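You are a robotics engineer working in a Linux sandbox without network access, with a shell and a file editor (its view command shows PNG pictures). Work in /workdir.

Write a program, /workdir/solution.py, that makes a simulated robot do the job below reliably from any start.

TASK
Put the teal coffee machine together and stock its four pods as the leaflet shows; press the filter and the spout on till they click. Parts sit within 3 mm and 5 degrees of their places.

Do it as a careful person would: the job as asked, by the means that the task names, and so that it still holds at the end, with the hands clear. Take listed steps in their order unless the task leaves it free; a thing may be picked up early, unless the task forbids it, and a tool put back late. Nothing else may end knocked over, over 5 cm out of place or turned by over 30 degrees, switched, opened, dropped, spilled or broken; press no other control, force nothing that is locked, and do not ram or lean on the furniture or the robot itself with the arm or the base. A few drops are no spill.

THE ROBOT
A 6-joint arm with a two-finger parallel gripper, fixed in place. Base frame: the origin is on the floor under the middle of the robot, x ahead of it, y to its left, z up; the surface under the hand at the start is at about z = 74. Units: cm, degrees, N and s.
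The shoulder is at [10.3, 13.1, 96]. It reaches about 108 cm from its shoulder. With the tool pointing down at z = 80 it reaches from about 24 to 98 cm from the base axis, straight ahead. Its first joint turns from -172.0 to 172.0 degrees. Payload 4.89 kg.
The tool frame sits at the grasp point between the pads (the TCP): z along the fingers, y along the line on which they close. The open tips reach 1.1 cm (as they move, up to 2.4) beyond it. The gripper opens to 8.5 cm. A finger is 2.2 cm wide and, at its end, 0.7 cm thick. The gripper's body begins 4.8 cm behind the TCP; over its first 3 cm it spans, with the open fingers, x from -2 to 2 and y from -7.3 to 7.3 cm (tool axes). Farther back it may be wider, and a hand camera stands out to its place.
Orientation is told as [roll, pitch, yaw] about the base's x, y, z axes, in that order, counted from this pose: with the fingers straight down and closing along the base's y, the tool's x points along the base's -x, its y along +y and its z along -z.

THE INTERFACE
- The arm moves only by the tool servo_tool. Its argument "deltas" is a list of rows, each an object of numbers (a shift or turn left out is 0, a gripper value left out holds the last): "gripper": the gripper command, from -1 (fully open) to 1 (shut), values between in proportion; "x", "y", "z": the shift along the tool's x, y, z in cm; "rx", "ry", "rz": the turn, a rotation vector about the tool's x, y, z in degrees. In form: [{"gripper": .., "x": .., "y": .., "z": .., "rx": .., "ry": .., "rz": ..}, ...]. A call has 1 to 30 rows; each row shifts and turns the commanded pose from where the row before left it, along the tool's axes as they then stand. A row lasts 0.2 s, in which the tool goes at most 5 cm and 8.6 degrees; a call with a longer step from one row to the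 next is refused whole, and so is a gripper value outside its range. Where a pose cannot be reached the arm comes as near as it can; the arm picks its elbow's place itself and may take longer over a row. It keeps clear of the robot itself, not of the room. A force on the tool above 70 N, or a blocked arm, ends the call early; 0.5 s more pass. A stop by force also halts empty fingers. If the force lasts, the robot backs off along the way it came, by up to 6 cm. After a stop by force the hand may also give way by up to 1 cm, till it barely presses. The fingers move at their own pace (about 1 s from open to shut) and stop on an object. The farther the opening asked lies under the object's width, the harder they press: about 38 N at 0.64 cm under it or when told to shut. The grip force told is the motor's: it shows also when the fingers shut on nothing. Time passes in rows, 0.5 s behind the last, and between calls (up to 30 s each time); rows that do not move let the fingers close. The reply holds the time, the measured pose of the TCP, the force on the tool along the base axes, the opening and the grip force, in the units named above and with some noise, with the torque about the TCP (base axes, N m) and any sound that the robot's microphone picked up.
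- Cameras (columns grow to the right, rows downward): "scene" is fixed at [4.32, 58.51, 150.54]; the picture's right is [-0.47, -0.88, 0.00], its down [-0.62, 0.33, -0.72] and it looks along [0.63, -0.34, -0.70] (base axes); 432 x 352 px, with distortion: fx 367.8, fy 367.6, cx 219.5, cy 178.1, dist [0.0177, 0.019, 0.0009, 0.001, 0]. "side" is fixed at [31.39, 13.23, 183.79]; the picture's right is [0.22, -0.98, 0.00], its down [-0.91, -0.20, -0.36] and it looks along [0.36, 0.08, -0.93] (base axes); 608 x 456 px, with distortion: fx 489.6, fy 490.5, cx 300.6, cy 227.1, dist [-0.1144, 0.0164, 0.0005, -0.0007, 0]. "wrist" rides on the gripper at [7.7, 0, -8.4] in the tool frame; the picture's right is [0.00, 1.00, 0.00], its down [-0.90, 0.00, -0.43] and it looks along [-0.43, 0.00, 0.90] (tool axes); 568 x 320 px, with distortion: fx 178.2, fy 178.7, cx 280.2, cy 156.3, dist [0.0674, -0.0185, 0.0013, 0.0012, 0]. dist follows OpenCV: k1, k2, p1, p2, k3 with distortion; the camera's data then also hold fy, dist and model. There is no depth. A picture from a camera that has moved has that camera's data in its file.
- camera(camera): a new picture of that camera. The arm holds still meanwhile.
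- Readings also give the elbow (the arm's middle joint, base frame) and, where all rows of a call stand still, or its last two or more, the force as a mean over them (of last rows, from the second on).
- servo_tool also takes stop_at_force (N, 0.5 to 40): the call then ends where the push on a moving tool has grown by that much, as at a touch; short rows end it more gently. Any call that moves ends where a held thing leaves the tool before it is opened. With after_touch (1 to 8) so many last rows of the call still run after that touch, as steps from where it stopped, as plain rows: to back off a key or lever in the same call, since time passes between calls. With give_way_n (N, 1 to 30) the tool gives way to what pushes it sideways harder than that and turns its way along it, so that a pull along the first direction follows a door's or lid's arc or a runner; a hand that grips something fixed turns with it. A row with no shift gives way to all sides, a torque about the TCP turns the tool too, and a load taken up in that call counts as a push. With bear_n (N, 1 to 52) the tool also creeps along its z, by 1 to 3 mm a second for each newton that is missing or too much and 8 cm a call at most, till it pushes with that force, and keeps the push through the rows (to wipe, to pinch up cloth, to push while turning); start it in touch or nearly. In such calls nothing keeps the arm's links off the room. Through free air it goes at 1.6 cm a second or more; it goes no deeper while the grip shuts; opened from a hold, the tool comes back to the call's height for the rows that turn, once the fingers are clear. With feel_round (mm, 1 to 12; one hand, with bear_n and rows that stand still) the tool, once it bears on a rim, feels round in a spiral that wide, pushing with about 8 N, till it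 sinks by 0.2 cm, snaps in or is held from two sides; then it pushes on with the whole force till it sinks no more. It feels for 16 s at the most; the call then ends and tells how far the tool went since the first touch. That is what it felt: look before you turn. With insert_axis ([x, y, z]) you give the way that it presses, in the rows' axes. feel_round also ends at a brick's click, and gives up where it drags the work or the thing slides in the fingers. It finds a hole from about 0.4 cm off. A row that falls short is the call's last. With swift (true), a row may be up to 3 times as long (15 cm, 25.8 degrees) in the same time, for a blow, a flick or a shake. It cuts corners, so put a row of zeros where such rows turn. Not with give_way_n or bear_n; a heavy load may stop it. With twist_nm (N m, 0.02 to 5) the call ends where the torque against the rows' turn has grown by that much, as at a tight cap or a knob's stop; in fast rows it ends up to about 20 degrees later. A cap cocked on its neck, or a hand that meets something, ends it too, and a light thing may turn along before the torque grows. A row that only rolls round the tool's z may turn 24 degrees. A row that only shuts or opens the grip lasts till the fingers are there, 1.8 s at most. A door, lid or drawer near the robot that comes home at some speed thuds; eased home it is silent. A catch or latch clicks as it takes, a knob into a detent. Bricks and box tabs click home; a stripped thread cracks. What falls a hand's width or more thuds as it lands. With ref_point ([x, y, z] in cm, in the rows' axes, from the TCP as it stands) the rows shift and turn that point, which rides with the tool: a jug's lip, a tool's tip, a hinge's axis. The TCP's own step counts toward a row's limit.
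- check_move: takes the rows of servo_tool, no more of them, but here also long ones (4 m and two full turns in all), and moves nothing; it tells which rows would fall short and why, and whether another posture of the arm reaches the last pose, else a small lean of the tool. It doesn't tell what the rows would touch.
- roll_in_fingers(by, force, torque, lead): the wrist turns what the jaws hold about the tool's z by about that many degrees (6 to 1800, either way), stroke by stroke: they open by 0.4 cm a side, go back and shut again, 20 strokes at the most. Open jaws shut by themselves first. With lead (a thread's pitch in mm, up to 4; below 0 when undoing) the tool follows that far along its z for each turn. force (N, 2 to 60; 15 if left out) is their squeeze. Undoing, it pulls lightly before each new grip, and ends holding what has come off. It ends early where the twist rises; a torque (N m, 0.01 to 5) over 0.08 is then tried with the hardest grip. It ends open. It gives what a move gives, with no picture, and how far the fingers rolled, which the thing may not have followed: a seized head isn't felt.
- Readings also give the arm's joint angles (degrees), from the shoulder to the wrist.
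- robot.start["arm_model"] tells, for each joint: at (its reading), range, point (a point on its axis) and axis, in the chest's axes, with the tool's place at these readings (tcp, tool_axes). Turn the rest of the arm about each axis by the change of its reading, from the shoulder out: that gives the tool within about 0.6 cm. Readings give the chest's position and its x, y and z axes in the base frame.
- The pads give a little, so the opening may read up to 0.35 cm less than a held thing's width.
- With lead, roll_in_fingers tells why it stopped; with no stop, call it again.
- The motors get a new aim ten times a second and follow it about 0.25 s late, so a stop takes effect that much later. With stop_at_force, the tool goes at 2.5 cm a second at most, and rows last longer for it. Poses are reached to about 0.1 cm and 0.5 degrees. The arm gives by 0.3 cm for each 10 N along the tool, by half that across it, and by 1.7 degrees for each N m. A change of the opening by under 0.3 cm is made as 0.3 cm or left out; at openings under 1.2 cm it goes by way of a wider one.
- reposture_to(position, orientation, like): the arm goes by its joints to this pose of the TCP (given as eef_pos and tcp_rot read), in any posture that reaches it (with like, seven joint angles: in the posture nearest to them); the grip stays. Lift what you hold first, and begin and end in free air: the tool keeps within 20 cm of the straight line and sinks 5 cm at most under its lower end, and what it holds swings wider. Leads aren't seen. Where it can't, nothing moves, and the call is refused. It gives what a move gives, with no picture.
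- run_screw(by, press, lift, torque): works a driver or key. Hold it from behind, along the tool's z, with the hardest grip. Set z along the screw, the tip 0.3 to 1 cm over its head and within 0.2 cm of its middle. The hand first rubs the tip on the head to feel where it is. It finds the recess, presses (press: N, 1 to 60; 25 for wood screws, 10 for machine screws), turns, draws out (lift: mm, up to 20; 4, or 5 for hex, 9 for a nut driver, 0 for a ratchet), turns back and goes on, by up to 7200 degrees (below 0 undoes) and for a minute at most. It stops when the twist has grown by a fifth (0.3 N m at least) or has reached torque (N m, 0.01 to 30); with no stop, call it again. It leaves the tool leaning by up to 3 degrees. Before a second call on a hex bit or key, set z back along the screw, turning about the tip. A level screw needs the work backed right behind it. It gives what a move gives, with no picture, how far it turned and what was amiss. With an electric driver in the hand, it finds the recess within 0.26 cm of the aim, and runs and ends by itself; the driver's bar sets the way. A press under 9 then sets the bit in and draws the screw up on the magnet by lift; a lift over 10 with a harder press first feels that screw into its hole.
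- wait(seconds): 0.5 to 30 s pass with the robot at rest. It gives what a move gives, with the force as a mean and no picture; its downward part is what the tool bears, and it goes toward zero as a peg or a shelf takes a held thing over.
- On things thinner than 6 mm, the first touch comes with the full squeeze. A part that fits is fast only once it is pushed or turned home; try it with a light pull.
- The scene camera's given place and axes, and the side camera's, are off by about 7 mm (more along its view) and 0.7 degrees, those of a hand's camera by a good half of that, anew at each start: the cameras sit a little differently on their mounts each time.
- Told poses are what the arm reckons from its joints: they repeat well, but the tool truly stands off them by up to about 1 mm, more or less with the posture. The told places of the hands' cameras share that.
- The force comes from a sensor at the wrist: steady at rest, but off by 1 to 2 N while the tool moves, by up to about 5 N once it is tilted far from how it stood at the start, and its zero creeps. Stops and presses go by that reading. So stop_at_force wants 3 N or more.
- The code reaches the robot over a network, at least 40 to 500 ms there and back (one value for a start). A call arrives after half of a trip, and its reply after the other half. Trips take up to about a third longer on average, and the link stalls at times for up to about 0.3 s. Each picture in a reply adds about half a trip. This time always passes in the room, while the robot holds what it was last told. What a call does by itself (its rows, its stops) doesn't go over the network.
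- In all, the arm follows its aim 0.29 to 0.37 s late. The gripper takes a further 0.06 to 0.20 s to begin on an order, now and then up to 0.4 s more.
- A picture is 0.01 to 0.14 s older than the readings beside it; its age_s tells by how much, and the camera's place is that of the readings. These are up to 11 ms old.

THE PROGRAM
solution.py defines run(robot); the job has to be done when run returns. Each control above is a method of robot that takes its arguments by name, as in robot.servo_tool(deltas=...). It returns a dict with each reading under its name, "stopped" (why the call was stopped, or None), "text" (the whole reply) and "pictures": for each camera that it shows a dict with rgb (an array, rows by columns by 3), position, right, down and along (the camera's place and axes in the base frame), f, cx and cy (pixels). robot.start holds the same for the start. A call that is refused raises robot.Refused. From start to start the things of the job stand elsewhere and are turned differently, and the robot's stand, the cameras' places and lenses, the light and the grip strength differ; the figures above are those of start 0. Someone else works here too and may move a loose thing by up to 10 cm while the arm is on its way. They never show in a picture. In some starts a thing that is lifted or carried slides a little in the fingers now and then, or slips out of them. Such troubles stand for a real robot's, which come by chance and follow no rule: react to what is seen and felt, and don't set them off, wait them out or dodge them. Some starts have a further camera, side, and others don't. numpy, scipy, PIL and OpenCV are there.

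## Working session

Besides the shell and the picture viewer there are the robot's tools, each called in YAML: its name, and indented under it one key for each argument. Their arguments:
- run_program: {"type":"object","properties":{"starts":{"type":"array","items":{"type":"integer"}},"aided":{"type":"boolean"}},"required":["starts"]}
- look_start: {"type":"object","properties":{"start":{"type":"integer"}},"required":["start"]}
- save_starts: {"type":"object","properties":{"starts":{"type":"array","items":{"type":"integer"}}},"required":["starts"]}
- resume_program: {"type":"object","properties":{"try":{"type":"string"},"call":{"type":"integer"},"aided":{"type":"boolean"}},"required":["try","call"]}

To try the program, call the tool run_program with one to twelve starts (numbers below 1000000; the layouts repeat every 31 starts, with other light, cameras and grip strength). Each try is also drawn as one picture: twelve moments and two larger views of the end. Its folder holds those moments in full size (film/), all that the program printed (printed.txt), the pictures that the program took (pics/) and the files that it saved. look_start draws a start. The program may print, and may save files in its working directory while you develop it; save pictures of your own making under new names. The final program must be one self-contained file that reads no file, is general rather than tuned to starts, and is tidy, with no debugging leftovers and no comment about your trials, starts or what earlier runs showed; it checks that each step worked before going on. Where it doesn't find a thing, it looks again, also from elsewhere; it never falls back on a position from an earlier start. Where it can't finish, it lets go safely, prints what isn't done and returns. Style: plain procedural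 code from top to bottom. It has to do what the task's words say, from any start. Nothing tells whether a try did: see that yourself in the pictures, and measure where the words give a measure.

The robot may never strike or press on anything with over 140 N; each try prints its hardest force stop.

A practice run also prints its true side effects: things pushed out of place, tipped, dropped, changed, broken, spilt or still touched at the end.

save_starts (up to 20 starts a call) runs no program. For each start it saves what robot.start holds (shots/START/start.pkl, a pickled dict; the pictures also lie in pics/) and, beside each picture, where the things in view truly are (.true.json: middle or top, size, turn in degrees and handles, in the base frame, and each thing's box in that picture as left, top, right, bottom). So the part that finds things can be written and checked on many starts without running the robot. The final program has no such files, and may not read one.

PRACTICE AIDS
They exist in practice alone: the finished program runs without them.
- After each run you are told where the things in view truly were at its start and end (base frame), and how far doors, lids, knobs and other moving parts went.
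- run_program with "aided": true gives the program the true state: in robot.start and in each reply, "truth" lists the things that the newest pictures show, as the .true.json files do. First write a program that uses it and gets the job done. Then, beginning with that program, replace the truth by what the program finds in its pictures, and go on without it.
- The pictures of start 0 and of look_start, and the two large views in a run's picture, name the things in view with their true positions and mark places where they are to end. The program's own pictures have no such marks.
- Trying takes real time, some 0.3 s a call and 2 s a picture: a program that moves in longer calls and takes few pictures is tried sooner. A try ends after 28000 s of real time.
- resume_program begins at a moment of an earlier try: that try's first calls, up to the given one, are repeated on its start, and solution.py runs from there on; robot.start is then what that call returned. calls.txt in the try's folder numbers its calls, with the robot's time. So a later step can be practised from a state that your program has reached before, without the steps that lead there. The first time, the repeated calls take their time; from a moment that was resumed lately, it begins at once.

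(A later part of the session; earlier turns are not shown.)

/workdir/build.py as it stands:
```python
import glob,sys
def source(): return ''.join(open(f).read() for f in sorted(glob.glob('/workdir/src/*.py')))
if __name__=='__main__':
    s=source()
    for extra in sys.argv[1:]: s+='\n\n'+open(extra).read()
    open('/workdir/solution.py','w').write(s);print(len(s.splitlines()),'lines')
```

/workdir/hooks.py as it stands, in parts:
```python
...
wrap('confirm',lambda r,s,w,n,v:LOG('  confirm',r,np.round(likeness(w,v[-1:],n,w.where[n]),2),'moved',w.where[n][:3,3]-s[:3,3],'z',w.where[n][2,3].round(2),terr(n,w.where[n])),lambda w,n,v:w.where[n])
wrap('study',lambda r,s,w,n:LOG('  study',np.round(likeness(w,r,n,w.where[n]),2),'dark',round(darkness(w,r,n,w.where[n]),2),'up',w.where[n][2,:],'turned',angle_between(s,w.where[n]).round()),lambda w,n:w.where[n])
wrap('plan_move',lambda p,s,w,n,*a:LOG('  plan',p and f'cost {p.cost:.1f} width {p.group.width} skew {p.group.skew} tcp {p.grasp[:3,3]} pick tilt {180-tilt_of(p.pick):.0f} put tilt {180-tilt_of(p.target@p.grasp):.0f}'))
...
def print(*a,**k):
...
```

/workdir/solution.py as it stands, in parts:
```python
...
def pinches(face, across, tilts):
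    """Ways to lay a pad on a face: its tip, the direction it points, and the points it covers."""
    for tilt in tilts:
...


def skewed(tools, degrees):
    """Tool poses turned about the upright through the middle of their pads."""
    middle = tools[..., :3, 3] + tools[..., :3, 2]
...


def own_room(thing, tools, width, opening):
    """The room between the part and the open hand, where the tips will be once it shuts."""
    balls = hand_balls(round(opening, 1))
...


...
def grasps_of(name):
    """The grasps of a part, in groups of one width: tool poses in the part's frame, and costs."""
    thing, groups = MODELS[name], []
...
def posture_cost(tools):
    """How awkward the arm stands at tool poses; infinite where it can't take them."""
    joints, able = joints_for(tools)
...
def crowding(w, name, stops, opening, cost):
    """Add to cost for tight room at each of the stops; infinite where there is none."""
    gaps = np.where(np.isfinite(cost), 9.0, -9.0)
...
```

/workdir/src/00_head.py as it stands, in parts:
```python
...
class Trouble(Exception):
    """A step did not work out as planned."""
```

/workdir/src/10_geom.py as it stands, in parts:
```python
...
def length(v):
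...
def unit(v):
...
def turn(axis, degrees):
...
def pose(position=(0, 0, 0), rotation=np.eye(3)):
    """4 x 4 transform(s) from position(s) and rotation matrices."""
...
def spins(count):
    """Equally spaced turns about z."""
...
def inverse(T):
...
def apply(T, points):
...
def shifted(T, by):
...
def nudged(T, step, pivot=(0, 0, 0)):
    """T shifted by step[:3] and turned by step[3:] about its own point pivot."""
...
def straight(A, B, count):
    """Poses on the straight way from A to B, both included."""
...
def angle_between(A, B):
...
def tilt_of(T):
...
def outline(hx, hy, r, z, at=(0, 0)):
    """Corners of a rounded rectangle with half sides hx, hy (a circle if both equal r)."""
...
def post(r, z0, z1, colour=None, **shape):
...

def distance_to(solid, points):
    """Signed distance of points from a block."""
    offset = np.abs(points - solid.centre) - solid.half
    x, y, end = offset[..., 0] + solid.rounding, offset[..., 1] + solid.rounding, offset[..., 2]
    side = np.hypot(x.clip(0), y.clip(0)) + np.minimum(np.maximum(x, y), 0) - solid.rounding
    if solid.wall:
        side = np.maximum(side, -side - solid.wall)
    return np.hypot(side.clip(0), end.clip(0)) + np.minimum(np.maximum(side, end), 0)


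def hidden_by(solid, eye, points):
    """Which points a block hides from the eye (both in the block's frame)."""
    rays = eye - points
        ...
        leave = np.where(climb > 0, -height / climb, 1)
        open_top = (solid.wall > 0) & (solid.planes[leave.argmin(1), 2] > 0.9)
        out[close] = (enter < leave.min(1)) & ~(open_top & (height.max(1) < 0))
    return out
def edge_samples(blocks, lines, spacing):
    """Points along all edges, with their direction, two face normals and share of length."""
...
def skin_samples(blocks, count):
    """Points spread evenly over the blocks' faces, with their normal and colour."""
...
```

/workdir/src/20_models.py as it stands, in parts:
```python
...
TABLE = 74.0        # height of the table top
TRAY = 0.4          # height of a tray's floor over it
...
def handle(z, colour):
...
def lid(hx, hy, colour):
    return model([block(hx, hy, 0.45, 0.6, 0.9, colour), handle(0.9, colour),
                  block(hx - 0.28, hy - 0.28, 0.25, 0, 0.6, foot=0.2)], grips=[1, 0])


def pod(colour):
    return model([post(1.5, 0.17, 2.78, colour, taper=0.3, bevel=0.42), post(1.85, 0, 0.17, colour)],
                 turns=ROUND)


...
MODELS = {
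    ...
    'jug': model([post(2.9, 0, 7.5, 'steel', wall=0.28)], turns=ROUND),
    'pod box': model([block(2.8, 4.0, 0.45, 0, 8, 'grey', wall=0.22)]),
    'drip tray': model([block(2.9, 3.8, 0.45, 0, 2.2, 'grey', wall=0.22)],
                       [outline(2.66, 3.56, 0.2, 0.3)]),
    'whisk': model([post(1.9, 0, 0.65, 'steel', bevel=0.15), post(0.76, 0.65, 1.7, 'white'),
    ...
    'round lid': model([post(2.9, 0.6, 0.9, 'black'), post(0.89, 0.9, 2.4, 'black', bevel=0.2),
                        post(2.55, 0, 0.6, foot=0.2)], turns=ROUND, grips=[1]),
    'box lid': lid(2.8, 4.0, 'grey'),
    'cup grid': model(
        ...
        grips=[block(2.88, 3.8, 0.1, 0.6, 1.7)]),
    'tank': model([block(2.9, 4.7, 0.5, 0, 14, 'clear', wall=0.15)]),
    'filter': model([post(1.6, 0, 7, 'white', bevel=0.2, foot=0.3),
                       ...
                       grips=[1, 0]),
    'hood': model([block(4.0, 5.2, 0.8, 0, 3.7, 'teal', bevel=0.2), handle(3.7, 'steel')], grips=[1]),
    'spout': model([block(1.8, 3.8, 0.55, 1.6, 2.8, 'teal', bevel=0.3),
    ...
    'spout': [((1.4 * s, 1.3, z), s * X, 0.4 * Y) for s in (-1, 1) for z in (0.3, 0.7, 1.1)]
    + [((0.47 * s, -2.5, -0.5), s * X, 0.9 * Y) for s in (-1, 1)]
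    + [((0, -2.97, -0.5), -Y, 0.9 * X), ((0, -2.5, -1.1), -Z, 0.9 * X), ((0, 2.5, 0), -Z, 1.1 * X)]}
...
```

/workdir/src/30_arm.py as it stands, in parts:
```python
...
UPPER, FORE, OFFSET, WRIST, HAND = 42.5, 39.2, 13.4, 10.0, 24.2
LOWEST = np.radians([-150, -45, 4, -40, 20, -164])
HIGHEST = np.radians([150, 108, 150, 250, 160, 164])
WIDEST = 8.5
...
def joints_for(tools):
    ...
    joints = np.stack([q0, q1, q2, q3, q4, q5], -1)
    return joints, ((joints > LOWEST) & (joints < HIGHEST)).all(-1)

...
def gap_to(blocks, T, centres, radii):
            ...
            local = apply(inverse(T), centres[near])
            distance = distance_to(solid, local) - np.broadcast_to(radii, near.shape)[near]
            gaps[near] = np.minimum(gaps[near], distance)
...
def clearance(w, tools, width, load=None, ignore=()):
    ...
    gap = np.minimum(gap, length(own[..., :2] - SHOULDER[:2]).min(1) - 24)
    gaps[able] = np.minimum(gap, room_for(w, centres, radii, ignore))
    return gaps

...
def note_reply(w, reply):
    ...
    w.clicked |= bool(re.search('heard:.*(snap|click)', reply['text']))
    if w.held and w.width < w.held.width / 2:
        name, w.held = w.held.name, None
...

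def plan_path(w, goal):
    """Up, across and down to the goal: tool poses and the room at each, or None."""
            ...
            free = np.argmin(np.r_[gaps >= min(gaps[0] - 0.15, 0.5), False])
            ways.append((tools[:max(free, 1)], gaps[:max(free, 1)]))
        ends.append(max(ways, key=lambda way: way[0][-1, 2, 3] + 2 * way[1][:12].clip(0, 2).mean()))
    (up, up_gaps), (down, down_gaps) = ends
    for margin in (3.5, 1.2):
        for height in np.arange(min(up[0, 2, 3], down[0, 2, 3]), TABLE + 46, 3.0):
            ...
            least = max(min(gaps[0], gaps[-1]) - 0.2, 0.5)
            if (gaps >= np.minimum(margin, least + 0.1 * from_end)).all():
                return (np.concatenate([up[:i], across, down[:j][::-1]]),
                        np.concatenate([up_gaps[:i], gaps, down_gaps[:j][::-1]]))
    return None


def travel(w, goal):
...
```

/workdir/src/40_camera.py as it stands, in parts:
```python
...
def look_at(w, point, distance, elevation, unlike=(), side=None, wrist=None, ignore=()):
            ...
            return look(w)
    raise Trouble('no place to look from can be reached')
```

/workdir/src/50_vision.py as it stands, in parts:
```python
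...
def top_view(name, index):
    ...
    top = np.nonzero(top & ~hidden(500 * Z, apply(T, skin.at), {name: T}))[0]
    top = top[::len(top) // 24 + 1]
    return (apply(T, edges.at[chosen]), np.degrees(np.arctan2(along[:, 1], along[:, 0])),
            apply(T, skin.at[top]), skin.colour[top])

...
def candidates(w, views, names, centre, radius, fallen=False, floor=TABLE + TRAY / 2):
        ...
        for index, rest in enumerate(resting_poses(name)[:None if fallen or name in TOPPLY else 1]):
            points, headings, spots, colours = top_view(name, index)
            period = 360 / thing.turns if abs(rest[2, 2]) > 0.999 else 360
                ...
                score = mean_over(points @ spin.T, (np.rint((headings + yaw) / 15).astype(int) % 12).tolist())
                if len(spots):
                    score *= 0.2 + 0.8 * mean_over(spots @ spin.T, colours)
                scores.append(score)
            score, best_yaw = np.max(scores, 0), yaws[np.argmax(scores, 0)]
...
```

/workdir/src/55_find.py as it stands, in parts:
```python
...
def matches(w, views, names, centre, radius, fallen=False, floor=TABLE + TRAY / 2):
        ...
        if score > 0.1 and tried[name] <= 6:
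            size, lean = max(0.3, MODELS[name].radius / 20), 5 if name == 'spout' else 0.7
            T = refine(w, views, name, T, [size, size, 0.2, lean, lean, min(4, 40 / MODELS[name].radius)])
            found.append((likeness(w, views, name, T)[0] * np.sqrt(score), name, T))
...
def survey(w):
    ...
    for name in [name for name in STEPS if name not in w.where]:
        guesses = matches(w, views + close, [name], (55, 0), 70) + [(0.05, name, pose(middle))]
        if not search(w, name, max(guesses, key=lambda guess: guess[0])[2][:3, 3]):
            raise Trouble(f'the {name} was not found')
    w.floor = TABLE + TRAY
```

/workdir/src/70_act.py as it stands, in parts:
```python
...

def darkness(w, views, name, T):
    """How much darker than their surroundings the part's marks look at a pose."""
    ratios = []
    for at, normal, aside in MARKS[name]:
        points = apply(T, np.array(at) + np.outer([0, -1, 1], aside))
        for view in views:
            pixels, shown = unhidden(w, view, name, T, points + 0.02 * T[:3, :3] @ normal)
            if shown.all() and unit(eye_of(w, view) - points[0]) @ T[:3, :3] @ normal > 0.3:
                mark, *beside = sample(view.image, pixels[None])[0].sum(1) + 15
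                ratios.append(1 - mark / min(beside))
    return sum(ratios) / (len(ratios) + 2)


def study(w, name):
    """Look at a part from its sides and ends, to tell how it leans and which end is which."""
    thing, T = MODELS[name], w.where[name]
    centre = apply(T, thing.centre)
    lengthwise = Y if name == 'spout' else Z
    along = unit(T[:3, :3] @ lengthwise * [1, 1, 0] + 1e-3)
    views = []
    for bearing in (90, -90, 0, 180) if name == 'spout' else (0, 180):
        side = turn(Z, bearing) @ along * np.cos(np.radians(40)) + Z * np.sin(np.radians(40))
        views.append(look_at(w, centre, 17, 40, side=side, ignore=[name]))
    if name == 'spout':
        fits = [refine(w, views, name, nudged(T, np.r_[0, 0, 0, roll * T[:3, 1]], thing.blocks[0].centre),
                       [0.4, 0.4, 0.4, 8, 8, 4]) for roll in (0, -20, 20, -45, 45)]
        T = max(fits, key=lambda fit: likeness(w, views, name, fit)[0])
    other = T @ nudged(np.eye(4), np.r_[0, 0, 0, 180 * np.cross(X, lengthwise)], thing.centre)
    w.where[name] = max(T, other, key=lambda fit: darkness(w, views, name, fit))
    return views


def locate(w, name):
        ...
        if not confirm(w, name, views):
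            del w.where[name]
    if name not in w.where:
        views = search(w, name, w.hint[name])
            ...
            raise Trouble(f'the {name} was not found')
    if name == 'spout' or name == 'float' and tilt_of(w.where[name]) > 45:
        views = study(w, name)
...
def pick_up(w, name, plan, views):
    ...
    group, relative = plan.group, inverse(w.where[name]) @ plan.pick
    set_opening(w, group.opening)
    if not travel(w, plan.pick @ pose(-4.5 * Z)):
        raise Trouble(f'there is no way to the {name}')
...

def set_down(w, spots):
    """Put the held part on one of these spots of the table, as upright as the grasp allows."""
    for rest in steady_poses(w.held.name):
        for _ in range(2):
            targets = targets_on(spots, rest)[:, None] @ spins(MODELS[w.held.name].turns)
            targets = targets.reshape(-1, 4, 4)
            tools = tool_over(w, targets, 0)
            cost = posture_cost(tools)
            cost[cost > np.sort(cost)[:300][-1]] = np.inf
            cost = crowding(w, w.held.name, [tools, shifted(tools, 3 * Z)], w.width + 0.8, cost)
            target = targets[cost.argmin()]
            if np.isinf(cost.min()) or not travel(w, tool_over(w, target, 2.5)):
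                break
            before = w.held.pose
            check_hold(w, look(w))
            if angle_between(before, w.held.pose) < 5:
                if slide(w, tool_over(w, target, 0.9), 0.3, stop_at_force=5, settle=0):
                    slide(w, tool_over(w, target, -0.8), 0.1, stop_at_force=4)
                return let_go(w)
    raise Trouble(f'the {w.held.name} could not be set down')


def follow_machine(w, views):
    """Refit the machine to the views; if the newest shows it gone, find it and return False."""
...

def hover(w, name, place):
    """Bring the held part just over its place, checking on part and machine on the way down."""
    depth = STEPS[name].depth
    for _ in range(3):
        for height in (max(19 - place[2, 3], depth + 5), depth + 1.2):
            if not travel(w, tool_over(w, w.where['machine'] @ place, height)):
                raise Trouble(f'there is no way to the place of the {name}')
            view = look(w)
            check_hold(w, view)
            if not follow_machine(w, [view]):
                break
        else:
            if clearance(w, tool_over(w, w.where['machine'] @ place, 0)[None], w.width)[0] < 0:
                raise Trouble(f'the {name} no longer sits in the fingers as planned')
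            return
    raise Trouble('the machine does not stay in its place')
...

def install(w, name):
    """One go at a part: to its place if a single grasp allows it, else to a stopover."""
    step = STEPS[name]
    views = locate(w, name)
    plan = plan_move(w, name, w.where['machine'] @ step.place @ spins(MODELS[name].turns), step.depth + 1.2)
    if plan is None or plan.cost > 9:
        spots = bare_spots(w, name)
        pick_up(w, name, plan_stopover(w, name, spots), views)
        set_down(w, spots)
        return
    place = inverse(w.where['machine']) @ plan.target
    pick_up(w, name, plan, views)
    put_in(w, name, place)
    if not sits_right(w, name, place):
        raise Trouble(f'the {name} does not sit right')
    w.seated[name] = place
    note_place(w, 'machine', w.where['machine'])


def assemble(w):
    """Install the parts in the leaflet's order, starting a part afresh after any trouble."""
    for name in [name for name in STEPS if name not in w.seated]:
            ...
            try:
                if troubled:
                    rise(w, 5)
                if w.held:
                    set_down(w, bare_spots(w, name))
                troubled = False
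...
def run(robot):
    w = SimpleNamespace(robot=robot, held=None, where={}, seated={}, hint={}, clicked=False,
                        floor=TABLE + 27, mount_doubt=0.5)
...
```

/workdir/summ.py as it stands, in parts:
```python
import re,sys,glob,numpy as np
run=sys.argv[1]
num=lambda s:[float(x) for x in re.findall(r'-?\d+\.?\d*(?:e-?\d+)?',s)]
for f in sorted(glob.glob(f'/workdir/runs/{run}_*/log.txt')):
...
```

View /workdir/v/a.png

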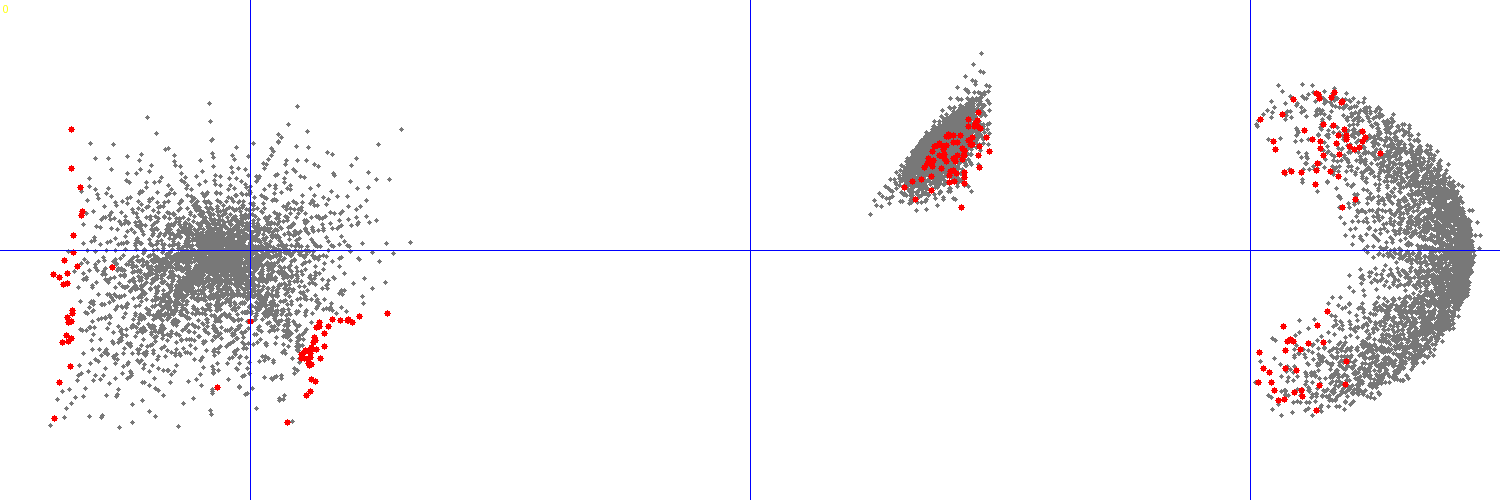

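```bash
cd /workdir && cp -r src src_v1 && cat > ed.py <<'E'
def ed(name,*pairs):
    import glob
    p=glob.glob(f'/workdir/src/{name}*.py')[0];s=open(p).read()
    for a,b in zip(pairs[::2],pairs[1::2]):
        assert s.count(a)==1,(name,s.count(a),a[:80])
        s=s.replace(a,b)
    open(p,'w').write(s)
def fn(name,func,new):
    import glob,re
    p=glob.glob(f'/workdir/src/{name}*.py')[0];s=open(p).read()
    m=re.search(r'(@lru_cache\(None\)\n)?^def '+func+r'\(.*?(?=\n\n\n|\n*\Z)',s,re.S|re.M);assert m,func
    s=s[:m.start()]+new.strip('\n')+s[m.end():]
    open(p,'w').write(s.replace('\n\n\n\n\n\n','\n\n\n'))
E
python3 - <<'E'
from ed import *
fn('10','block','''
def block(hx, hy, r, z0, z1, colour=None, at=(0, 0), bevel=0.0, foot=0.0, taper=0.0, wall=0.0, mouth=1):
    """An upright rounded block, bevelled at top and foot.

    With a wall it is hollow, and open at the top (mouth 1) or below (mouth -1)."""
    levels = sorted({(foot, z0), (0.0, z0 + foot), (taper, z1 - bevel), (taper + bevel, z1)})
    corners = np.concatenate([outline(hx - d, hy - d, r - d, z, at) for d, z in levels])
    hull = ConvexHull(corners)
    half = np.array([hx - taper / 2, hy - taper / 2, (z1 - z0) / 2])
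    return SimpleNamespace(hull=hull, planes=np.unique(hull.equations.round(5), axis=0),
                           centre=np.array([*at, (z0 + z1) / 2]), half=half,
                           rounding=min(r, *half[:2]), wall=wall, mouth=mouth, colour=colour,
                           radius=length(half) + taper)
''')
fn('10','distance_to','''
def distance_to(solid, points):
    """Signed distance of points from a block."""
    offset = np.abs(points - solid.centre) - solid.half
    x, y, end = offset[..., 0] + solid.rounding, offset[..., 1] + solid.rounding, offset[..., 2]
    side = np.hypot(x.clip(0), y.clip(0)) + np.minimum(np.maximum(x, y), 0) - solid.rounding
    distance = np.hypot(side.clip(0), end.clip(0)) + np.minimum(np.maximum(side, end), 0)
    if solid.wall:
        over_floor = solid.mouth * (points[..., 2] - solid.centre[2]) + solid.half[2]
        distance = np.maximum(distance, np.minimum(-side, over_floor) - solid.wall)
    return distance
''')
ed('10',"""        open_top = (solid.wall > 0) & (solid.planes[leave.argmin(1), 2] > 0.9)
        out[close] = (enter < leave.min(1)) & ~(open_top & (height.max(1) < 0))""","""        by_mouth = (solid.wall > 0) & (solid.mouth * solid.planes[leave.argmin(1), 2] > 0.9)
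        out[close] = (enter < leave.min(1)) & ~(by_mouth & (height.max(1) < 0))""")
fn('20','model','''
def model(blocks, lines=(), turns=2, grips=(0,), pinches=(), spacing=0.35):
    """A thing made of blocks.  Its origin is under its middle and its long side runs along y.

    grips: the blocks to close the fingers round, best first.  pinches: further pieces to
    take it by where it has fallen over, each with the direction in which the fingers close."""
    lines = list(lines) + [outline(*(b.half[:2] - b.wall), b.rounding - b.wall,
                                   b.centre[2] + b.mouth * (b.half[2] + 0.01), b.centre)
                           for b in blocks if b.wall]
    corners = np.concatenate([b.hull.points for b in blocks])
    centre = (corners.min(0) + corners.max(0)) / 2
    holds = [(blocks[k] if isinstance(k, int) else k, across, 2 * rank)
             for rank, k in enumerate(grips) for across in (X, Y)[:1 if turns == ROUND else 2]]
    return SimpleNamespace(
        blocks=blocks, turns=turns, corners=corners, holds=holds + [(*pinch, 6) for pinch in pinches],
        centre=centre, radius=length(corners - centre).max(),
        balance=np.average([b.centre for b in blocks], 0, [b.half.prod() for b in blocks]),
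        edges=edge_samples(blocks, lines, spacing), skin=skin_samples(blocks, 400))


def vessel(body, *others, **details):
    """An open box, which can also be pinched by a wall."""
    (hx, hy, hz), z, half = body.half, body.centre[2], body.wall / 2
    walls = [(block(half, hy - 0.8, 0, z - hz, z + hz, at=(hx - half, 0)), X),
             (block(hx - 0.8, half, 0, z - hz, z + hz, at=(0, hy - half)), Y)]
    return model([body, *others], pinches=walls, **details)
''')
ed('20',"""foot=0.2)], grips=[1, 0])


def pod""","""foot=0.2)],
                 grips=[1, 0], pinches=[(block(hx - 0.5, hy - 0.5, 0.2, 0, 0.9), Z)])


def pod""",
"""                 turns=ROUND)
""","""                 turns=ROUND, pinches=[(post(1.85, -0.45, 0.6), X)])
""",
"'pod box': model([block(2.8, 4.0, 0.45, 0, 8, 'grey', wall=0.22)]),","'pod box': vessel(block(2.8, 4.0, 0.45, 0, 8, 'grey', wall=0.22)),",
"""model([block(2.9, 3.8, 0.45, 0, 2.2, 'grey', wall=0.22)],
                       [outline(2.66, 3.56, 0.2, 0.3)]),""","""vessel(block(2.9, 3.8, 0.45, 0, 2.2, 'grey', wall=0.22),
                        lines=[outline(2.66, 3.56, 0.2, 0.4)]),""",
"post(2.55, 0, 0.6, foot=0.2)], turns=ROUND, grips=[1]),","post(2.55, 0, 0.6, foot=0.2)],\n                       turns=ROUND, grips=[1], pinches=[(post(2.35, 0, 0.9), Z)]),",
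"model([block(2.9, 4.7, 0.5, 0, 14, 'clear', wall=0.15)])","vessel(block(2.9, 4.7, 0.5, 0, 14, 'clear', wall=0.15))",
"model([block(4.0, 5.2, 0.8, 0, 3.7, 'teal', bevel=0.2), handle(3.7, 'steel')], grips=[1]),","vessel(block(4.0, 5.2, 0.8, 0, 3.7, 'teal', bevel=0.2, wall=0.22, mouth=-1),\n                   handle(3.7, 'steel'), grips=[1]),",
"""    + [((0.47 * s, -2.5, -0.5), s * X, 0.9 * Y) for s in (-1, 1)]""","""    + [((0.47 * s, -2.5, -0.5), s * X, 0.9 * Y) for s in (-1, 1)]""")
ed('30',"LOWEST = np.radians([-150,","LOWEST = np.radians([-100,",
"    return joints, ((joints > LOWEST) & (joints < HIGHEST)).all(-1)","    meets_body = (q0 > np.radians(24)) & (q1 < np.radians(-12))\n    return joints, ((joints > LOWEST) & (joints < HIGHEST)).all(-1) & ~meets_body",
"""    gaps[able] = np.minimum(gap, room_for(w, centres, radii, ignore))
""","""    free = gap > -0.5
    if free.any():
        gap[free] = np.minimum(gap[free], room_for(w, centres[free], radii, ignore))
    gaps[able] = gap
""",
"    if w.held and w.width < w.held.width / 2:","    if w.held and ('left the tool' in reply['text'] or w.width < w.held.width / 2 - 0.3):",
"""            if (gaps >= np.minimum(margin, least + 0.1 * from_end)).all():
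                return (np.concatenate([up[:i], across, down[:j][::-1]]),
                        np.concatenate([up_gaps[:i], gaps, down_gaps[:j][::-1]]))
    return None
""","""            if (gaps >= np.minimum(margin, least + 0.1 * from_end)).all():
                tools = np.concatenate([up[:i], across, down[:j][::-1]])
                tools = lowered(w, tools) if w.held else tools
                return tools, room(tools)
    return None
""",
"        ways.append((tools[:max(free, 1)], gaps[:max(free, 1)]))","        ways.append((tools[:max(free, 1)], gaps[:max(free, 1)]))",
"""        ends.append(max(ways, key=lambda way: way[0][-1, 2, 3] + 2 * way[1][:12].clip(0, 2).mean()))
    (up, up_gaps), (down, down_gaps) = ends
""","""        ends.append(max(ways, key=lambda way: way[0][-1, 2, 3] + 2 * way[1][:12].clip(0, 2).mean())[0])
    up, down = ends
""",
"""def plan_path(w, goal):""",'''def lowered(w, tools):
    """The same way, with the load no higher over the things than it needs to be."""
    heights, drops = tools[:, 2, 3], np.arange(1.0, 24)
    below = shifted(tools[:, None], -drops[:, None] * Z).reshape(-1, 4, 4)
    free = clearance(w, below, w.width, load_points(w)).reshape(len(tools), -1) > 2.5
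    need = heights - np.cumprod(free, 1).sum(1)
    need[[0, -1]] = heights[[0, -1]]
    apart = length(tools[:, None, :2, 3] - tools[:, :2, 3]) + angle_between(tools[:, None], tools) / 30
    return shifted(tools, np.minimum((need - 1.5 * apart).max(1) - heights, 0)[:, None] * Z)


def plan_path(w, goal):''')
fn('30','travel','''
def travel(w, goal, feeling=0):
    """Go to a tool pose round the things, slowly where they are near.  False if there is no way.

    For about the last feeling cm, a touch stops the arm."""
    path = plan_path(w, goal)
    if path is None:
        return False
    tools, gaps = path
    stride = np.clip(0.6 * minimum_filter1d(gaps, 7), 0.6, 3.0 if w.held else 4.0)
    steps = np.maximum(length(np.diff(tools[:, :3, 3], axis=0)),
                       angle_between(tools[1:], tools[:-1]) * stride.max() / 7.5) + 1e-6
    along = np.r_[0, np.cumsum(steps)]
    stride = np.minimum(stride, 0.7 + 0.6 * np.minimum(along, along[-1] - along))
    clock = np.r_[0, np.cumsum(steps / stride[1:])]
    marks = np.interp(np.linspace(0, clock[-1], int(clock[-1]) + 2)[1:], clock, np.arange(len(tools)))
    rows = []
    for mark in marks[:-1]:
        k = int(mark)
        rows.append(straight(tools[k], tools[k + 1], 50)[round(50 * (mark - k))])
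    rows = np.array(rows + [goal])
    swift = np.argmax(np.r_[length(rows[:, :3, 3] - goal[:3, 3]) < feeling, True])
    for part, options in ((rows[:swift], {}), (rows[swift:], {'stop_at_force': 9})):
        if len(part) and not servo(w, part, **options) and length(w.tool[:3, 3] - goal[:3, 3]) > 0.5:
            raise Trouble(f"the arm was stopped on its way ({w.reply['stopped']})")
    return True
''')
ed('50',"""    top = top[::len(top) // 24 + 1]
""","""    alike = [top[skin.colour[top] == colour] for colour in set(skin.colour[top])]
    patches = [(apply(T, skin.at[group[::len(group) // 16 + 1]]), skin.colour[group[0]]) for group in alike]
""","""    return (apply(T, edges.at[chosen]), np.degrees(np.arctan2(along[:, 1], along[:, 0])),
            apply(T, skin.at[top]), skin.colour[top])""","""    return apply(T, edges.at[chosen]), np.degrees(np.arctan2(along[:, 1], along[:, 0])), patches""",
"points, headings, spots, colours = top_view","points, headings, patches = top_view",
"""                if len(spots):
                    score *= 0.2 + 0.8 * mean_over(spots @ spin.T, colours)
""","""                for spots, colour in patches:
                    share = mean_over(spots @ spin.T, [colour] * len(spots))
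                    score *= (0.1 + 0.9 * share) ** (0.75 / len(patches))
""")
ed('55',"size, lean = max(0.3, MODELS[name].radius / 20), 5 if name == 'spout' else 0.7","size, lean = max(0.3, MODELS[name].radius / 20), 4 if fallen or name == 'spout' else 0.7",
"T = refine(w, views, name, T, [size, size, 0.2, lean, lean, min(4, 40 / MODELS[name].radius)])","spread = [size, size, 0.2 + lean / 30, lean, lean, min(4, 40 / MODELS[name].radius)]\n            T = refine(w, views, name, T, spread)")
fn('55','search','''
def sightings(w, views, name, centre, radius):
    """Where near centre the views suggest that a thing rests, on the table or on the machine."""
    if name == 'machine':
        return matches(w, views, [name], centre, radius, floor=TABLE)
    found = matches(w, views, [name], centre, radius, fallen=True)
    if length((centre - w.where['machine'][:3, 3])[:2]) < radius + 18:
        found += matches(w, views, [name], centre, radius, True, TABLE + PLATE + 0.2)
    return found


def search(w, name, near, everywhere=True):
    """Look for a thing round a point, then all over the table.  Returns the views that show it."""
    thing, spots = MODELS[name], table_spots(w, 17, 8)
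    spots = spots[np.argsort(length(spots - near))] if everywhere else []
    seen, checked, doubtful = [], [], []
    for spot in [near * [1, 1, 0] + TABLE * Z, *spots]:
        seen += look_round(w, spot + 3 * Z, 24 + thing.radius, [85] if seen else [85, 60])
        for merit, _, T in sorted(sightings(w, seen[-4:], name, spot, 18), key=lambda item: -item[0])[:2]:
            centre = apply(T, thing.centre)
            if merit > 0.07 and has_room(w, name, T) and all(length(centre - c) > 3 for c in checked):
                checked.append(centre)
                views = look_round(w, centre, 16 + 1.2 * thing.radius, [80, 55, 55])
                found = sightings(w, views, name, centre, 5) if views else []
                if adopt(w, found, 0.25):
                    return views
                doubtful += [(item, views) for item in found]
    for item, views in sorted(doubtful, key=lambda pair: -pair[0][0]):
        if adopt(w, [item], 0.13):
            return views
    return None
''')
fn('55','adopt','''
def has_room(w, name, T):
    """Whether a thing can be at a pose without reaching into another."""
    return all(overlap(name, T, other, place) < 0.35 for other, place in w.where.items()
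               if other != name and not (name == 'machine' and other in w.seated)
               and length(place[:3, 3] - T[:3, 3]) < 2 * (MODELS[name].radius + MODELS[other].radius))


def adopt(w, found, least):
    """Take the best matches first, each thing once, and none where another thing is."""
    taken = []
    for merit, name, T in sorted(found, key=lambda item: -item[0]):
        if merit > least and name not in taken and has_room(w, name, T):
            note_place(w, name, T)
            taken.append(name)
    return taken
''')
ed('55',"""        guesses = matches(w, views + close, [name], (55, 0), 70) + [(0.05, name, pose(middle))]
        if not search(w, name, max(guesses, key=lambda guess: guess[0])[2][:3, 3]):
""","""        guesses = matches(w, views + close, [name], (55, 0), 70) + [(0.07, name, pose(middle))]
        if not search(w, name, max(guesses, key=lambda guess: guess[0])[2][:3, 3]):
""")
p='/workdir/src/40_camera.py';s=open(p).read()
s+='''

def look_round(w, point, distance, elevations):
    """Views of a point from different sides, as many of them as can be had."""
    views = []
    for elevation in elevations:
        with suppress(OutOfReach):
            views.append(look_at(w, point, distance, elevation, views, ignore=w.where))
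    return views
'''
s=s.replace("raise Trouble('no place to look from can be reached')","raise OutOfReach('no place to look from can be reached')")
open(p,'w').write(s)
ed('00',"import re\n","import re\nfrom contextlib import suppress\n",'''    """A step did not work out as planned."""
''','''    """A step did not work out as planned."""


class OutOfReach(Trouble):
    """The camera can't be brought to see a point."""
''')
E
cat > src/60_plan.py <<'E'

# ---------------------------------------------------------------- choosing a grasp

PAD = 1.1           # half the width of a finger pad


def flat_face(solid, across):
    """Points in a block's middle plane over which its face towards across is flat."""
    axes = [np.linspace(-h, h, 1 + 2 * int(h / step + 0.5)) if not a and h > 0 else [0]
            for h, step, a in zip(solid.half - 0.08, (0.25, 0.25, 0.1), across)]
    points = solid.centre + np.stack(np.meshgrid(*axes), -1).reshape(-1, 3)
    return points[distance_to(solid, points + across * solid.half) < 0.004]


def pad_places(face, across, tilts):
    """Ways to lay a pad on a face: its tip, the direction it points, and the points it covers."""
    for tilt in tilts:
        inward = turn(across, tilt) @ -(X if across[2] else Z)
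        sideways = np.cross(across, inward)
        aside, ahead = face @ sideways, face @ inward
        for offset in 0.6 * np.arange(-12, 13) + aside.mean():
            under = np.abs(aside - offset) < PAD - 0.25
            for depth in (0.7, 1.0, 1.4, 1.9, 2.5) if under.any() else ():
                tip = ahead[under].min() + depth
                yield offset * sideways + tip * inward, inward, face[under & (ahead < tip - 0.15)]


def skewed(tools, degrees):
    """Tool poses turned about the upright through the middle of their pads."""
    middle = tools[..., :3, 3] + tools[..., :3, 2]
    return pose(middle) @ pose(rotation=turn(Z, degrees)) @ pose(-middle) @ tools


def own_room(thing, tools, width, opening):
    """The room between the part and the open hand, where the tips will be once it shuts."""
    balls = hand_balls(round(opening, 1))
    centres = apply(tools, balls[:, :3] + (tip_depth(width) - tip_depth(opening)) * Z)
    return gap_to(thing.blocks, np.eye(4), centres, balls[:, 3])


@lru_cache(None)
def grasps_of(name):
    """The grasps of a part, in groups of one width: tool poses in the part's frame, and costs."""
    thing, groups = MODELS[name], []
    for solid, across, penalty in thing.holds:
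        width = round(2 * solid.half @ across, 2)
        if width > WIDEST - 0.85:
            continue
        lopsided = thing.turns == 1 or solid.centre[:2].any()
        tilts = np.arange(-172.5 if lopsided else 0, 181, 7.5)
        tools, costs = [], []
        for tip, inward, patch in pad_places(flat_face(solid, across), across,
                                             [0] if across[2] and thing.turns == ROUND else tilts):
            middle = patch.mean(0)
            spread = length(patch - middle).mean()
            lever = length((middle - thing.balance) * [1, 1, 0.1])
            for y in (across, -across) if spread > 0.17 else ():
                tools.append(pose(tip - tip_depth(width) * inward + across * (solid.centre @ across),
                                  np.c_[np.cross(y, inward), y, inward]))
                costs.append(0.6 / spread + 0.35 * lever + penalty + 3 * (width > 7))
        tools = np.array(tools)
        for skew in (0, 7, -7, 14, -14, 20, -20) if name == 'tank' and not penalty else (0,):
            opening = min(width + 1.8 + abs(skew) / 10, WIDEST)
            room = own_room(thing, skewed(tools, skew), width, opening)
            total = costs + 2 * (0.4 - room).clip(0) + abs(skew) / 3
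            groups.append(SimpleNamespace(width=width, opening=opening, skew=skew,
                                          tools=tools[room > 0.2], costs=total[room > 0.2]))
    return groups


@lru_cache(None)
def landings(name):
    """Poses on a surface at z = 0 from which a part settles safely when it is let go.

    Their costs favour those that leave it upright, then those from which it has little to tip."""
    thing, poses, costs = MODELS[name], [], []
    axes = turn(Z, np.arange(0, 360, 45)) @ X
    for rest in resting_poses(name)[:-1 if name == 'spout' else None]:
        corners = apply(rest, thing.corners) - apply(rest, thing.balance)
        rolls = thing.turns == ROUND and abs(rest[2, 2]) < 0.9
        variants = spins(1 if abs(rest[2, 2]) > 0.999 else min(thing.turns, 12))
        for lean, axis in [(0, X)] + [(lean, axis) for lean in range(10, 70, 10) for axis in axes]:
            lifts = -(turn(axis, np.arange(0, lean + 16, 5.0))[:, 2] @ corners.T).min(1)
            if lean == 0 or (np.diff(lifts) > 0).all():
                T = pose(rotation=turn(axis, lean)) @ rest
                low = apply(T, thing.corners)[:, 2].min()
                poses += list(shifted(T, -apply(T, thing.centre) * [1, 1, 0] - low * Z) @ variants)
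                frail = (corners[:, 2].min() < -0.75 * thing.radius or rolls) and rest[2, 2] < 0.9
                costs += [tilt_of(rest) / 9 + lean / 8 + 8 * frail] * len(variants)
    return np.array(poses), np.array(costs)


def landing_costs(name, grasps, opening):
    """The cost of each landing for each grasp; infinite where the hand would meet the table."""
    poses, costs = landings(name)
    balls, table = hand_balls(round(opening, 1)), []
    for T, cost in zip(poses, costs):
        upward = (T @ grasps)[:, 2]
        lowest = (upward[:, :3] @ balls[:, :3].T - balls[:, 3]).min(1) + upward[:, 3]
        table.append(np.where((lowest > 0.25) & (upward[:, 2] < -0.3), cost + 5 * (1 + upward[:, 2]), np.inf))
    return np.transpose(table)


def posture_cost(tools):
    """How awkward the arm stands at tool poses; infinite where it can't take them."""
    joints, able = joints_for(tools)
    q = np.degrees(joints)
    cost = ((1 + tools[..., 2, 2]) * 4 + np.hypot(tools[..., 0, 2], tools[..., 1, 2])
            + (25 - q[..., 2]).clip(0) / 12 + (np.abs(q[..., 5]) - 135).clip(0) / 20
            + (np.abs(q[..., 4] - 90) - 45).clip(0) / 15)
    return np.where(able, cost, np.inf)


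def crowding(w, name, stops, opening, cost):
    """Add to cost for tight room at each of the stops; infinite where there is none."""
    gaps = np.where(np.isfinite(cost), 9.0, -9.0)
    for tools in stops:
        alive = gaps > 0.15
        gaps[alive] = np.minimum(gaps[alive], clearance(w, tools[alive], opening, ignore=[name]))
    return np.where(gaps > 0.15, cost + 2.5 * (1.2 - gaps).clip(0) ** 2, np.inf)


def plan_move(w, name, direct):
    """The best grasp that takes a part to its seat (direct) or else to a landing; None if none."""
    thing, rise = MODELS[name], STEPS[name].depth + 1.2
    starts = w.where[name] @ spins(thing.turns)
    places = STEPS[name].place @ spins(thing.turns)
    best = SimpleNamespace(cost=np.inf)
    for group in grasps_of(name):
        if group.costs.min() > best.cost:
            continue
        picks = skewed(starts @ group.tools[:, None], group.skew)
        pick_cost = posture_cost(picks)
        for balked in w.balked:
            pick_cost += 3 * (angle_between(picks, balked) + 10 * length((picks - balked)[..., :3, 3]) < 25)
        puts = w.where['machine'] @ places @ group.tools[:, None]
        release = min(group.width + 1, WIDEST)
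        put_cost = posture_cost(puts) if direct else landing_costs(name, group.tools, release)
        bound = group.costs + pick_cost.min(1) + put_cost.min(1)
        for batch in np.array_split(np.argsort(bound), 1 + pick_cost.size // 250):
            batch = batch[bound[batch] < best.cost]
            if not len(batch):
                break
            closing = tip_depth(group.width) - tip_depth(group.opening)
            a = crowding(w, name, [picks[batch] @ pose(k * Z) for k in (closing, -2, -4.5)],
                         group.opening, pick_cost[batch])
            if group.skew:
                turned = (picks[batch] @ inverse(group.tools[batch, None])).reshape(-1, 4, 4)
                room = room_for(w, apply(turned, thing.skin.at), 0.0, [name])
                a[room.reshape(a.shape) < 0.3] = np.inf
            total = group.costs[batch, None] + a.min(1, keepdims=True) + put_cost[batch]
            if direct:
                stops = [shifted(puts[batch], k * Z) for k in (0, rise / 2, rise, rise + 3)]
                total = crowding(w, name, stops, release - 0.2, total)
            i, j = np.unravel_index(total.argmin(), total.shape)
            if total[i, j] < best.cost:
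                best = SimpleNamespace(cost=total[i, j], group=group, grasp=group.tools[batch[i]],
                                       pick=picks[batch[i], a[i].argmin()], place=places[j] if direct else None)
    return best if np.isfinite(best.cost) else None


def bare_spots(w, name):
    """A few spots within easy reach where pictures show a bare surface with room for the part."""
    size = MODELS[name].radius
    spots = table_spots(w, 2, size + 4)
    room = room_for(w, (spots + 2 * Z)[:, None], size + 4, [name])
    cost = (np.abs(length((spots - SHOULDER)[:, :2]) - 60).clip(8) / 2 - room
            + length(spots - w.where.get(name, w.tool)[:3, 3]) / 8)
    centre = spots[cost.argmin()]
    views = [look_at(w, centre, 30, 85)]
    views.append(look_at(w, centre, 30, 70, views))
    images, trusts = flat_pictures(w, views, centre, 90, 0.3, TABLE)
    rough = 0.5 * (1 - trusts.sum(0))
    for image, trust in zip(images, trusts):
        edges = np.abs(edge_field(cv2.GaussianBlur(image, (0, 0), 0.7)))
        rough += trust * (4 * (edges - 0.4).clip(0) + ~has_colour(image, 'table'))
    disc = cv2.getStructuringElement(cv2.MORPH_ELLIPSE, (2 * int((size + 2.5) / 0.3) + 1,) * 2)
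    rough = cv2.filter2D(np.pad(rough, 1, constant_values=1), -1, disc / disc.sum(),
                         borderType=cv2.BORDER_REPLICATE)
    x, y = (np.rint((spots - centre)[:, :2] / 0.3).astype(int) + 91).clip(0, 182).T
    return spots[np.argsort(cost + 150 * rough[y, x])[:4]]
E
python3 - <<'E'
from ed import *
fn('70','darkness','''
def darkness(w, views, name, T):
    """How much darker than their surroundings the part's marks look at a pose."""
    ratios = []
    for at, normal, aside in MARKS.get(name, ()):
        points = apply(T, np.array(at) + np.outer(np.arange(-6, 7) / 4, aside) + 0.02 * normal)
        for view in views:
            pixels, shown = unhidden(w, view, name, T, points)
            if shown[4:9].all() and unit(eye_of(w, view) - points[6]) @ T[:3, :3] @ normal > 0.3:
                light = sample(view.image, pixels[None])[0].sum(1) + 15
                ratios.append(1 - min(1, (light[4:9] / np.minimum(light[:5], light[8:])).min()))
    return sum(ratios) / (len(ratios) + 2)
''')
fn('70','study','''
def study(w, name):
    """Look at a part from its ends and sides, to tell how it leans and which end is which."""
    thing, T = MODELS[name], w.where[name]
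    centre = apply(T, thing.centre)
    lengthwise = Y if name == 'spout' else Z
    along = unit(T[:3, :3] @ lengthwise * [1, 1, 0] + 1e-3)
    views = []
    for bearing in (90, 0, -90, 180):
        side = turn(Z, bearing) @ along * np.cos(np.radians(40)) + Z * np.sin(np.radians(40))
        views.append(look_at(w, centre, 13 + thing.radius, 40, side=side, ignore=[name]))
    fits = [refine(w, views, name, nudged(T, np.r_[0, 0, 0, roll * T[:3, 1]], thing.blocks[0].centre),
                   [0.4, 0.4, 0.4, 6, 6, 4]) for roll in ((0, -20, 20, -45, 45) if name == 'spout' else [0])]
    T = max(fits, key=lambda fit: likeness(w, views, name, fit)[0])
    other = T @ nudged(np.eye(4), np.r_[0, 0, 0, 180 * np.cross(X, lengthwise)], thing.centre)
    fits = [refine(w, views, name, fit, [0.15, 0.15, 0.15, 1, 1, 1]) for fit in (T, other)]
    w.where[name] = max(fits, key=lambda fit: likeness(w, views, name, fit)[0] + darkness(w, views, name, fit))
    return views
''')
ed('70',"    if name == 'spout' or name == 'float' and tilt_of(w.where[name]) > 45:","    if name == 'spout' or tilt_of(w.where[name]) > 8:",
"""    set_opening(w, group.opening)
    if not travel(w, plan.pick""","""    w.balked.append(plan.pick)
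    set_opening(w, group.opening)
    if not travel(w, plan.pick""",
"""    del w.where[name]
    w.held = Simple""","""    del w.where[name], w.balked[-1]
    w.held = Simple""")
fn('70','set_down','''
def set_down(w, spots):
    """Put the held part on one of these spots of the table, as upright as the grasp allows."""
    name, release = w.held.name, min(w.held.width + 1, WIDEST)
    poses, sites = landings(name)[0], (pose(spots + TRAY * Z)[:, None] @ spins(12)).reshape(-1, 4, 4)
    for _ in range(3):
        costs = landing_costs(name, inverse(w.held.pose)[None], release)[0]
        good = np.argsort(costs)[:12]
        targets = sites @ poses[good, None]
        tools = tool_over(w, targets, 0)
        cost = (costs[good, None] + posture_cost(tools) + angle_between(tools, w.tool) / 120
                + np.arange(len(sites)) // 12 * 0.3)
        cost = crowding(w, name, [tools, shifted(tools, 3 * Z), tools @ pose(-4 * Z)], release, cost)
        target = targets.reshape(-1, 4, 4)[cost.argmin()]
        if np.isinf(cost.min()) or not travel(w, tool_over(w, target, 2)):
            break
        before = w.held.pose
        check_hold(w, look(w))
        if angle_between(before, w.held.pose) < 5:
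            slide(w, tool_over(w, target, -0.9), 0.12, stop_at_force=4)
            return let_go(w)
    raise Trouble(f'the {name} could not be set down')
''')
fn('70','hover','''
def hover(w, name, place):
    """Bring the held part just over its place, and check on part and machine there."""
    for _ in range(3):
        seat = w.where['machine'] @ place
        if not travel(w, tool_over(w, seat, STEPS[name].depth + 1.5), feeling=10):
            raise Trouble(f'there is no way to the place of the {name}')
        view = look(w)
        check_hold(w, view)
        if follow_machine(w, [view]):
            if clearance(w, tool_over(w, w.where['machine'] @ place, 0)[None], w.width)[0] < 0:
                raise Trouble(f'the {name} no longer sits in the fingers as planned')
            return
    raise Trouble('the machine does not stay in its place')
''')
fn('70','install','''
def install(w, name):
    """One go at a part: to its place if a single grasp allows it, else to a stopover."""
    views = locate(w, name)
    w.floor = np.clip(apply(w.where[name], MODELS[name].corners)[:, 2].min(), TABLE, TABLE + TRAY)
    plan = plan_move(w, name, direct=True)
    if plan is None or plan.cost > 9 and tilt_of(w.where[name]) > 15:
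        plan = plan_move(w, name, direct=False) or plan
    if plan is None:
        raise Trouble(f'no grasp on the {name} can be reached')
    spots = bare_spots(w, name) if plan.place is None else None
    pick_up(w, name, plan, views)
    w.floor = TABLE + TRAY
    if plan.place is None:
        return set_down(w, spots)
    put_in(w, name, plan.place)
    if not sits_right(w, name, plan.place):
        raise Trouble(f'the {name} does not sit right')
    w.seated[name] = plan.place
    note_place(w, 'machine', w.where['machine'])
''')
ed('70',"hint={}, clicked=False,","hint={}, balked=[], clicked=False,",
"""                if troubled:
                    rise(w, 5)
""","""                if troubled:
                    rise(w, 5)
                    follow_machine(w, look_round(w, apply(w.where['machine'], 4 * Z), 34, [80]))
""")
E
cat > g7.py <<'E'
exec(open('/workdir/dev.py').read())
for n in list(STEPS)[:15]:
    t=time.time();G=grasps_of(n);L=landings(n)
    print(n,[(g.width,len(g.tools)) for g in G if not g.skew],len(L[0]),round(time.time()-t,1))
E
export OMP_NUM_THREADS=1; python3 g7.py
```

```text
drip tray [(np.float64(5.8), 2758), (np.float64(7.6), 2350), (np.float64(0.22), 670), (np.float64(0.22), 362)] 162 0.8
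jug [(np.float64(5.8), 2062)] 550 0.1
pod box [(np.float64(5.6), 4276), (np.float64(0.22), 990), (np.float64(0.22), 474)] 166 1.1
float [(np.float64(1.6), 1042)] 570 0.1
whisk [(np.float64(1.3), 992)] 518 0.1
cup grid [(np.float64(5.76), 2775), (np.float64(7.6), 2306)] 162 0.6
round lid [(np.float64(1.78), 28), (np.float64(0.9), 64)] 374 0.1
box lid [(np.float64(1.38), 280), (np.float64(3.98), 110), (np.float64(5.6), 2240), (np.float64(0.9), 2472)] 224 0.6
tank [(np.float64(5.8), 5431), (np.float64(0.15), 1318), (np.float64(0.15), 498)] 162 1.9
filter [(np.float64(1.4), 1065), (np.float64(3.2), 1918)] 590 0.2
tank lid [(np.float64(1.38), 272), (np.float64(3.98), 110), (np.float64(5.8), 2603), (np.float64(0.9), 3308)] 168 0.6
brew unit [(np.float64(1.4), 296), (np.float64(4.0), 146), (np.float64(5.06), 3560), (np.float64(7.48), 2946)] 178 0.5
hood [(np.float64(1.38), 268), (np.float64(3.98), 106), (np.float64(0.22), 1614), (np.float64(0.22), 994)] 216 1.0
spout [(np.float64(3.6), 4754), (np.float64(7.6), 2808)] 172 0.5
red pod [(np.float64(2.7), 1002), (np.float64(3.7), 690)] 426 0.1
```

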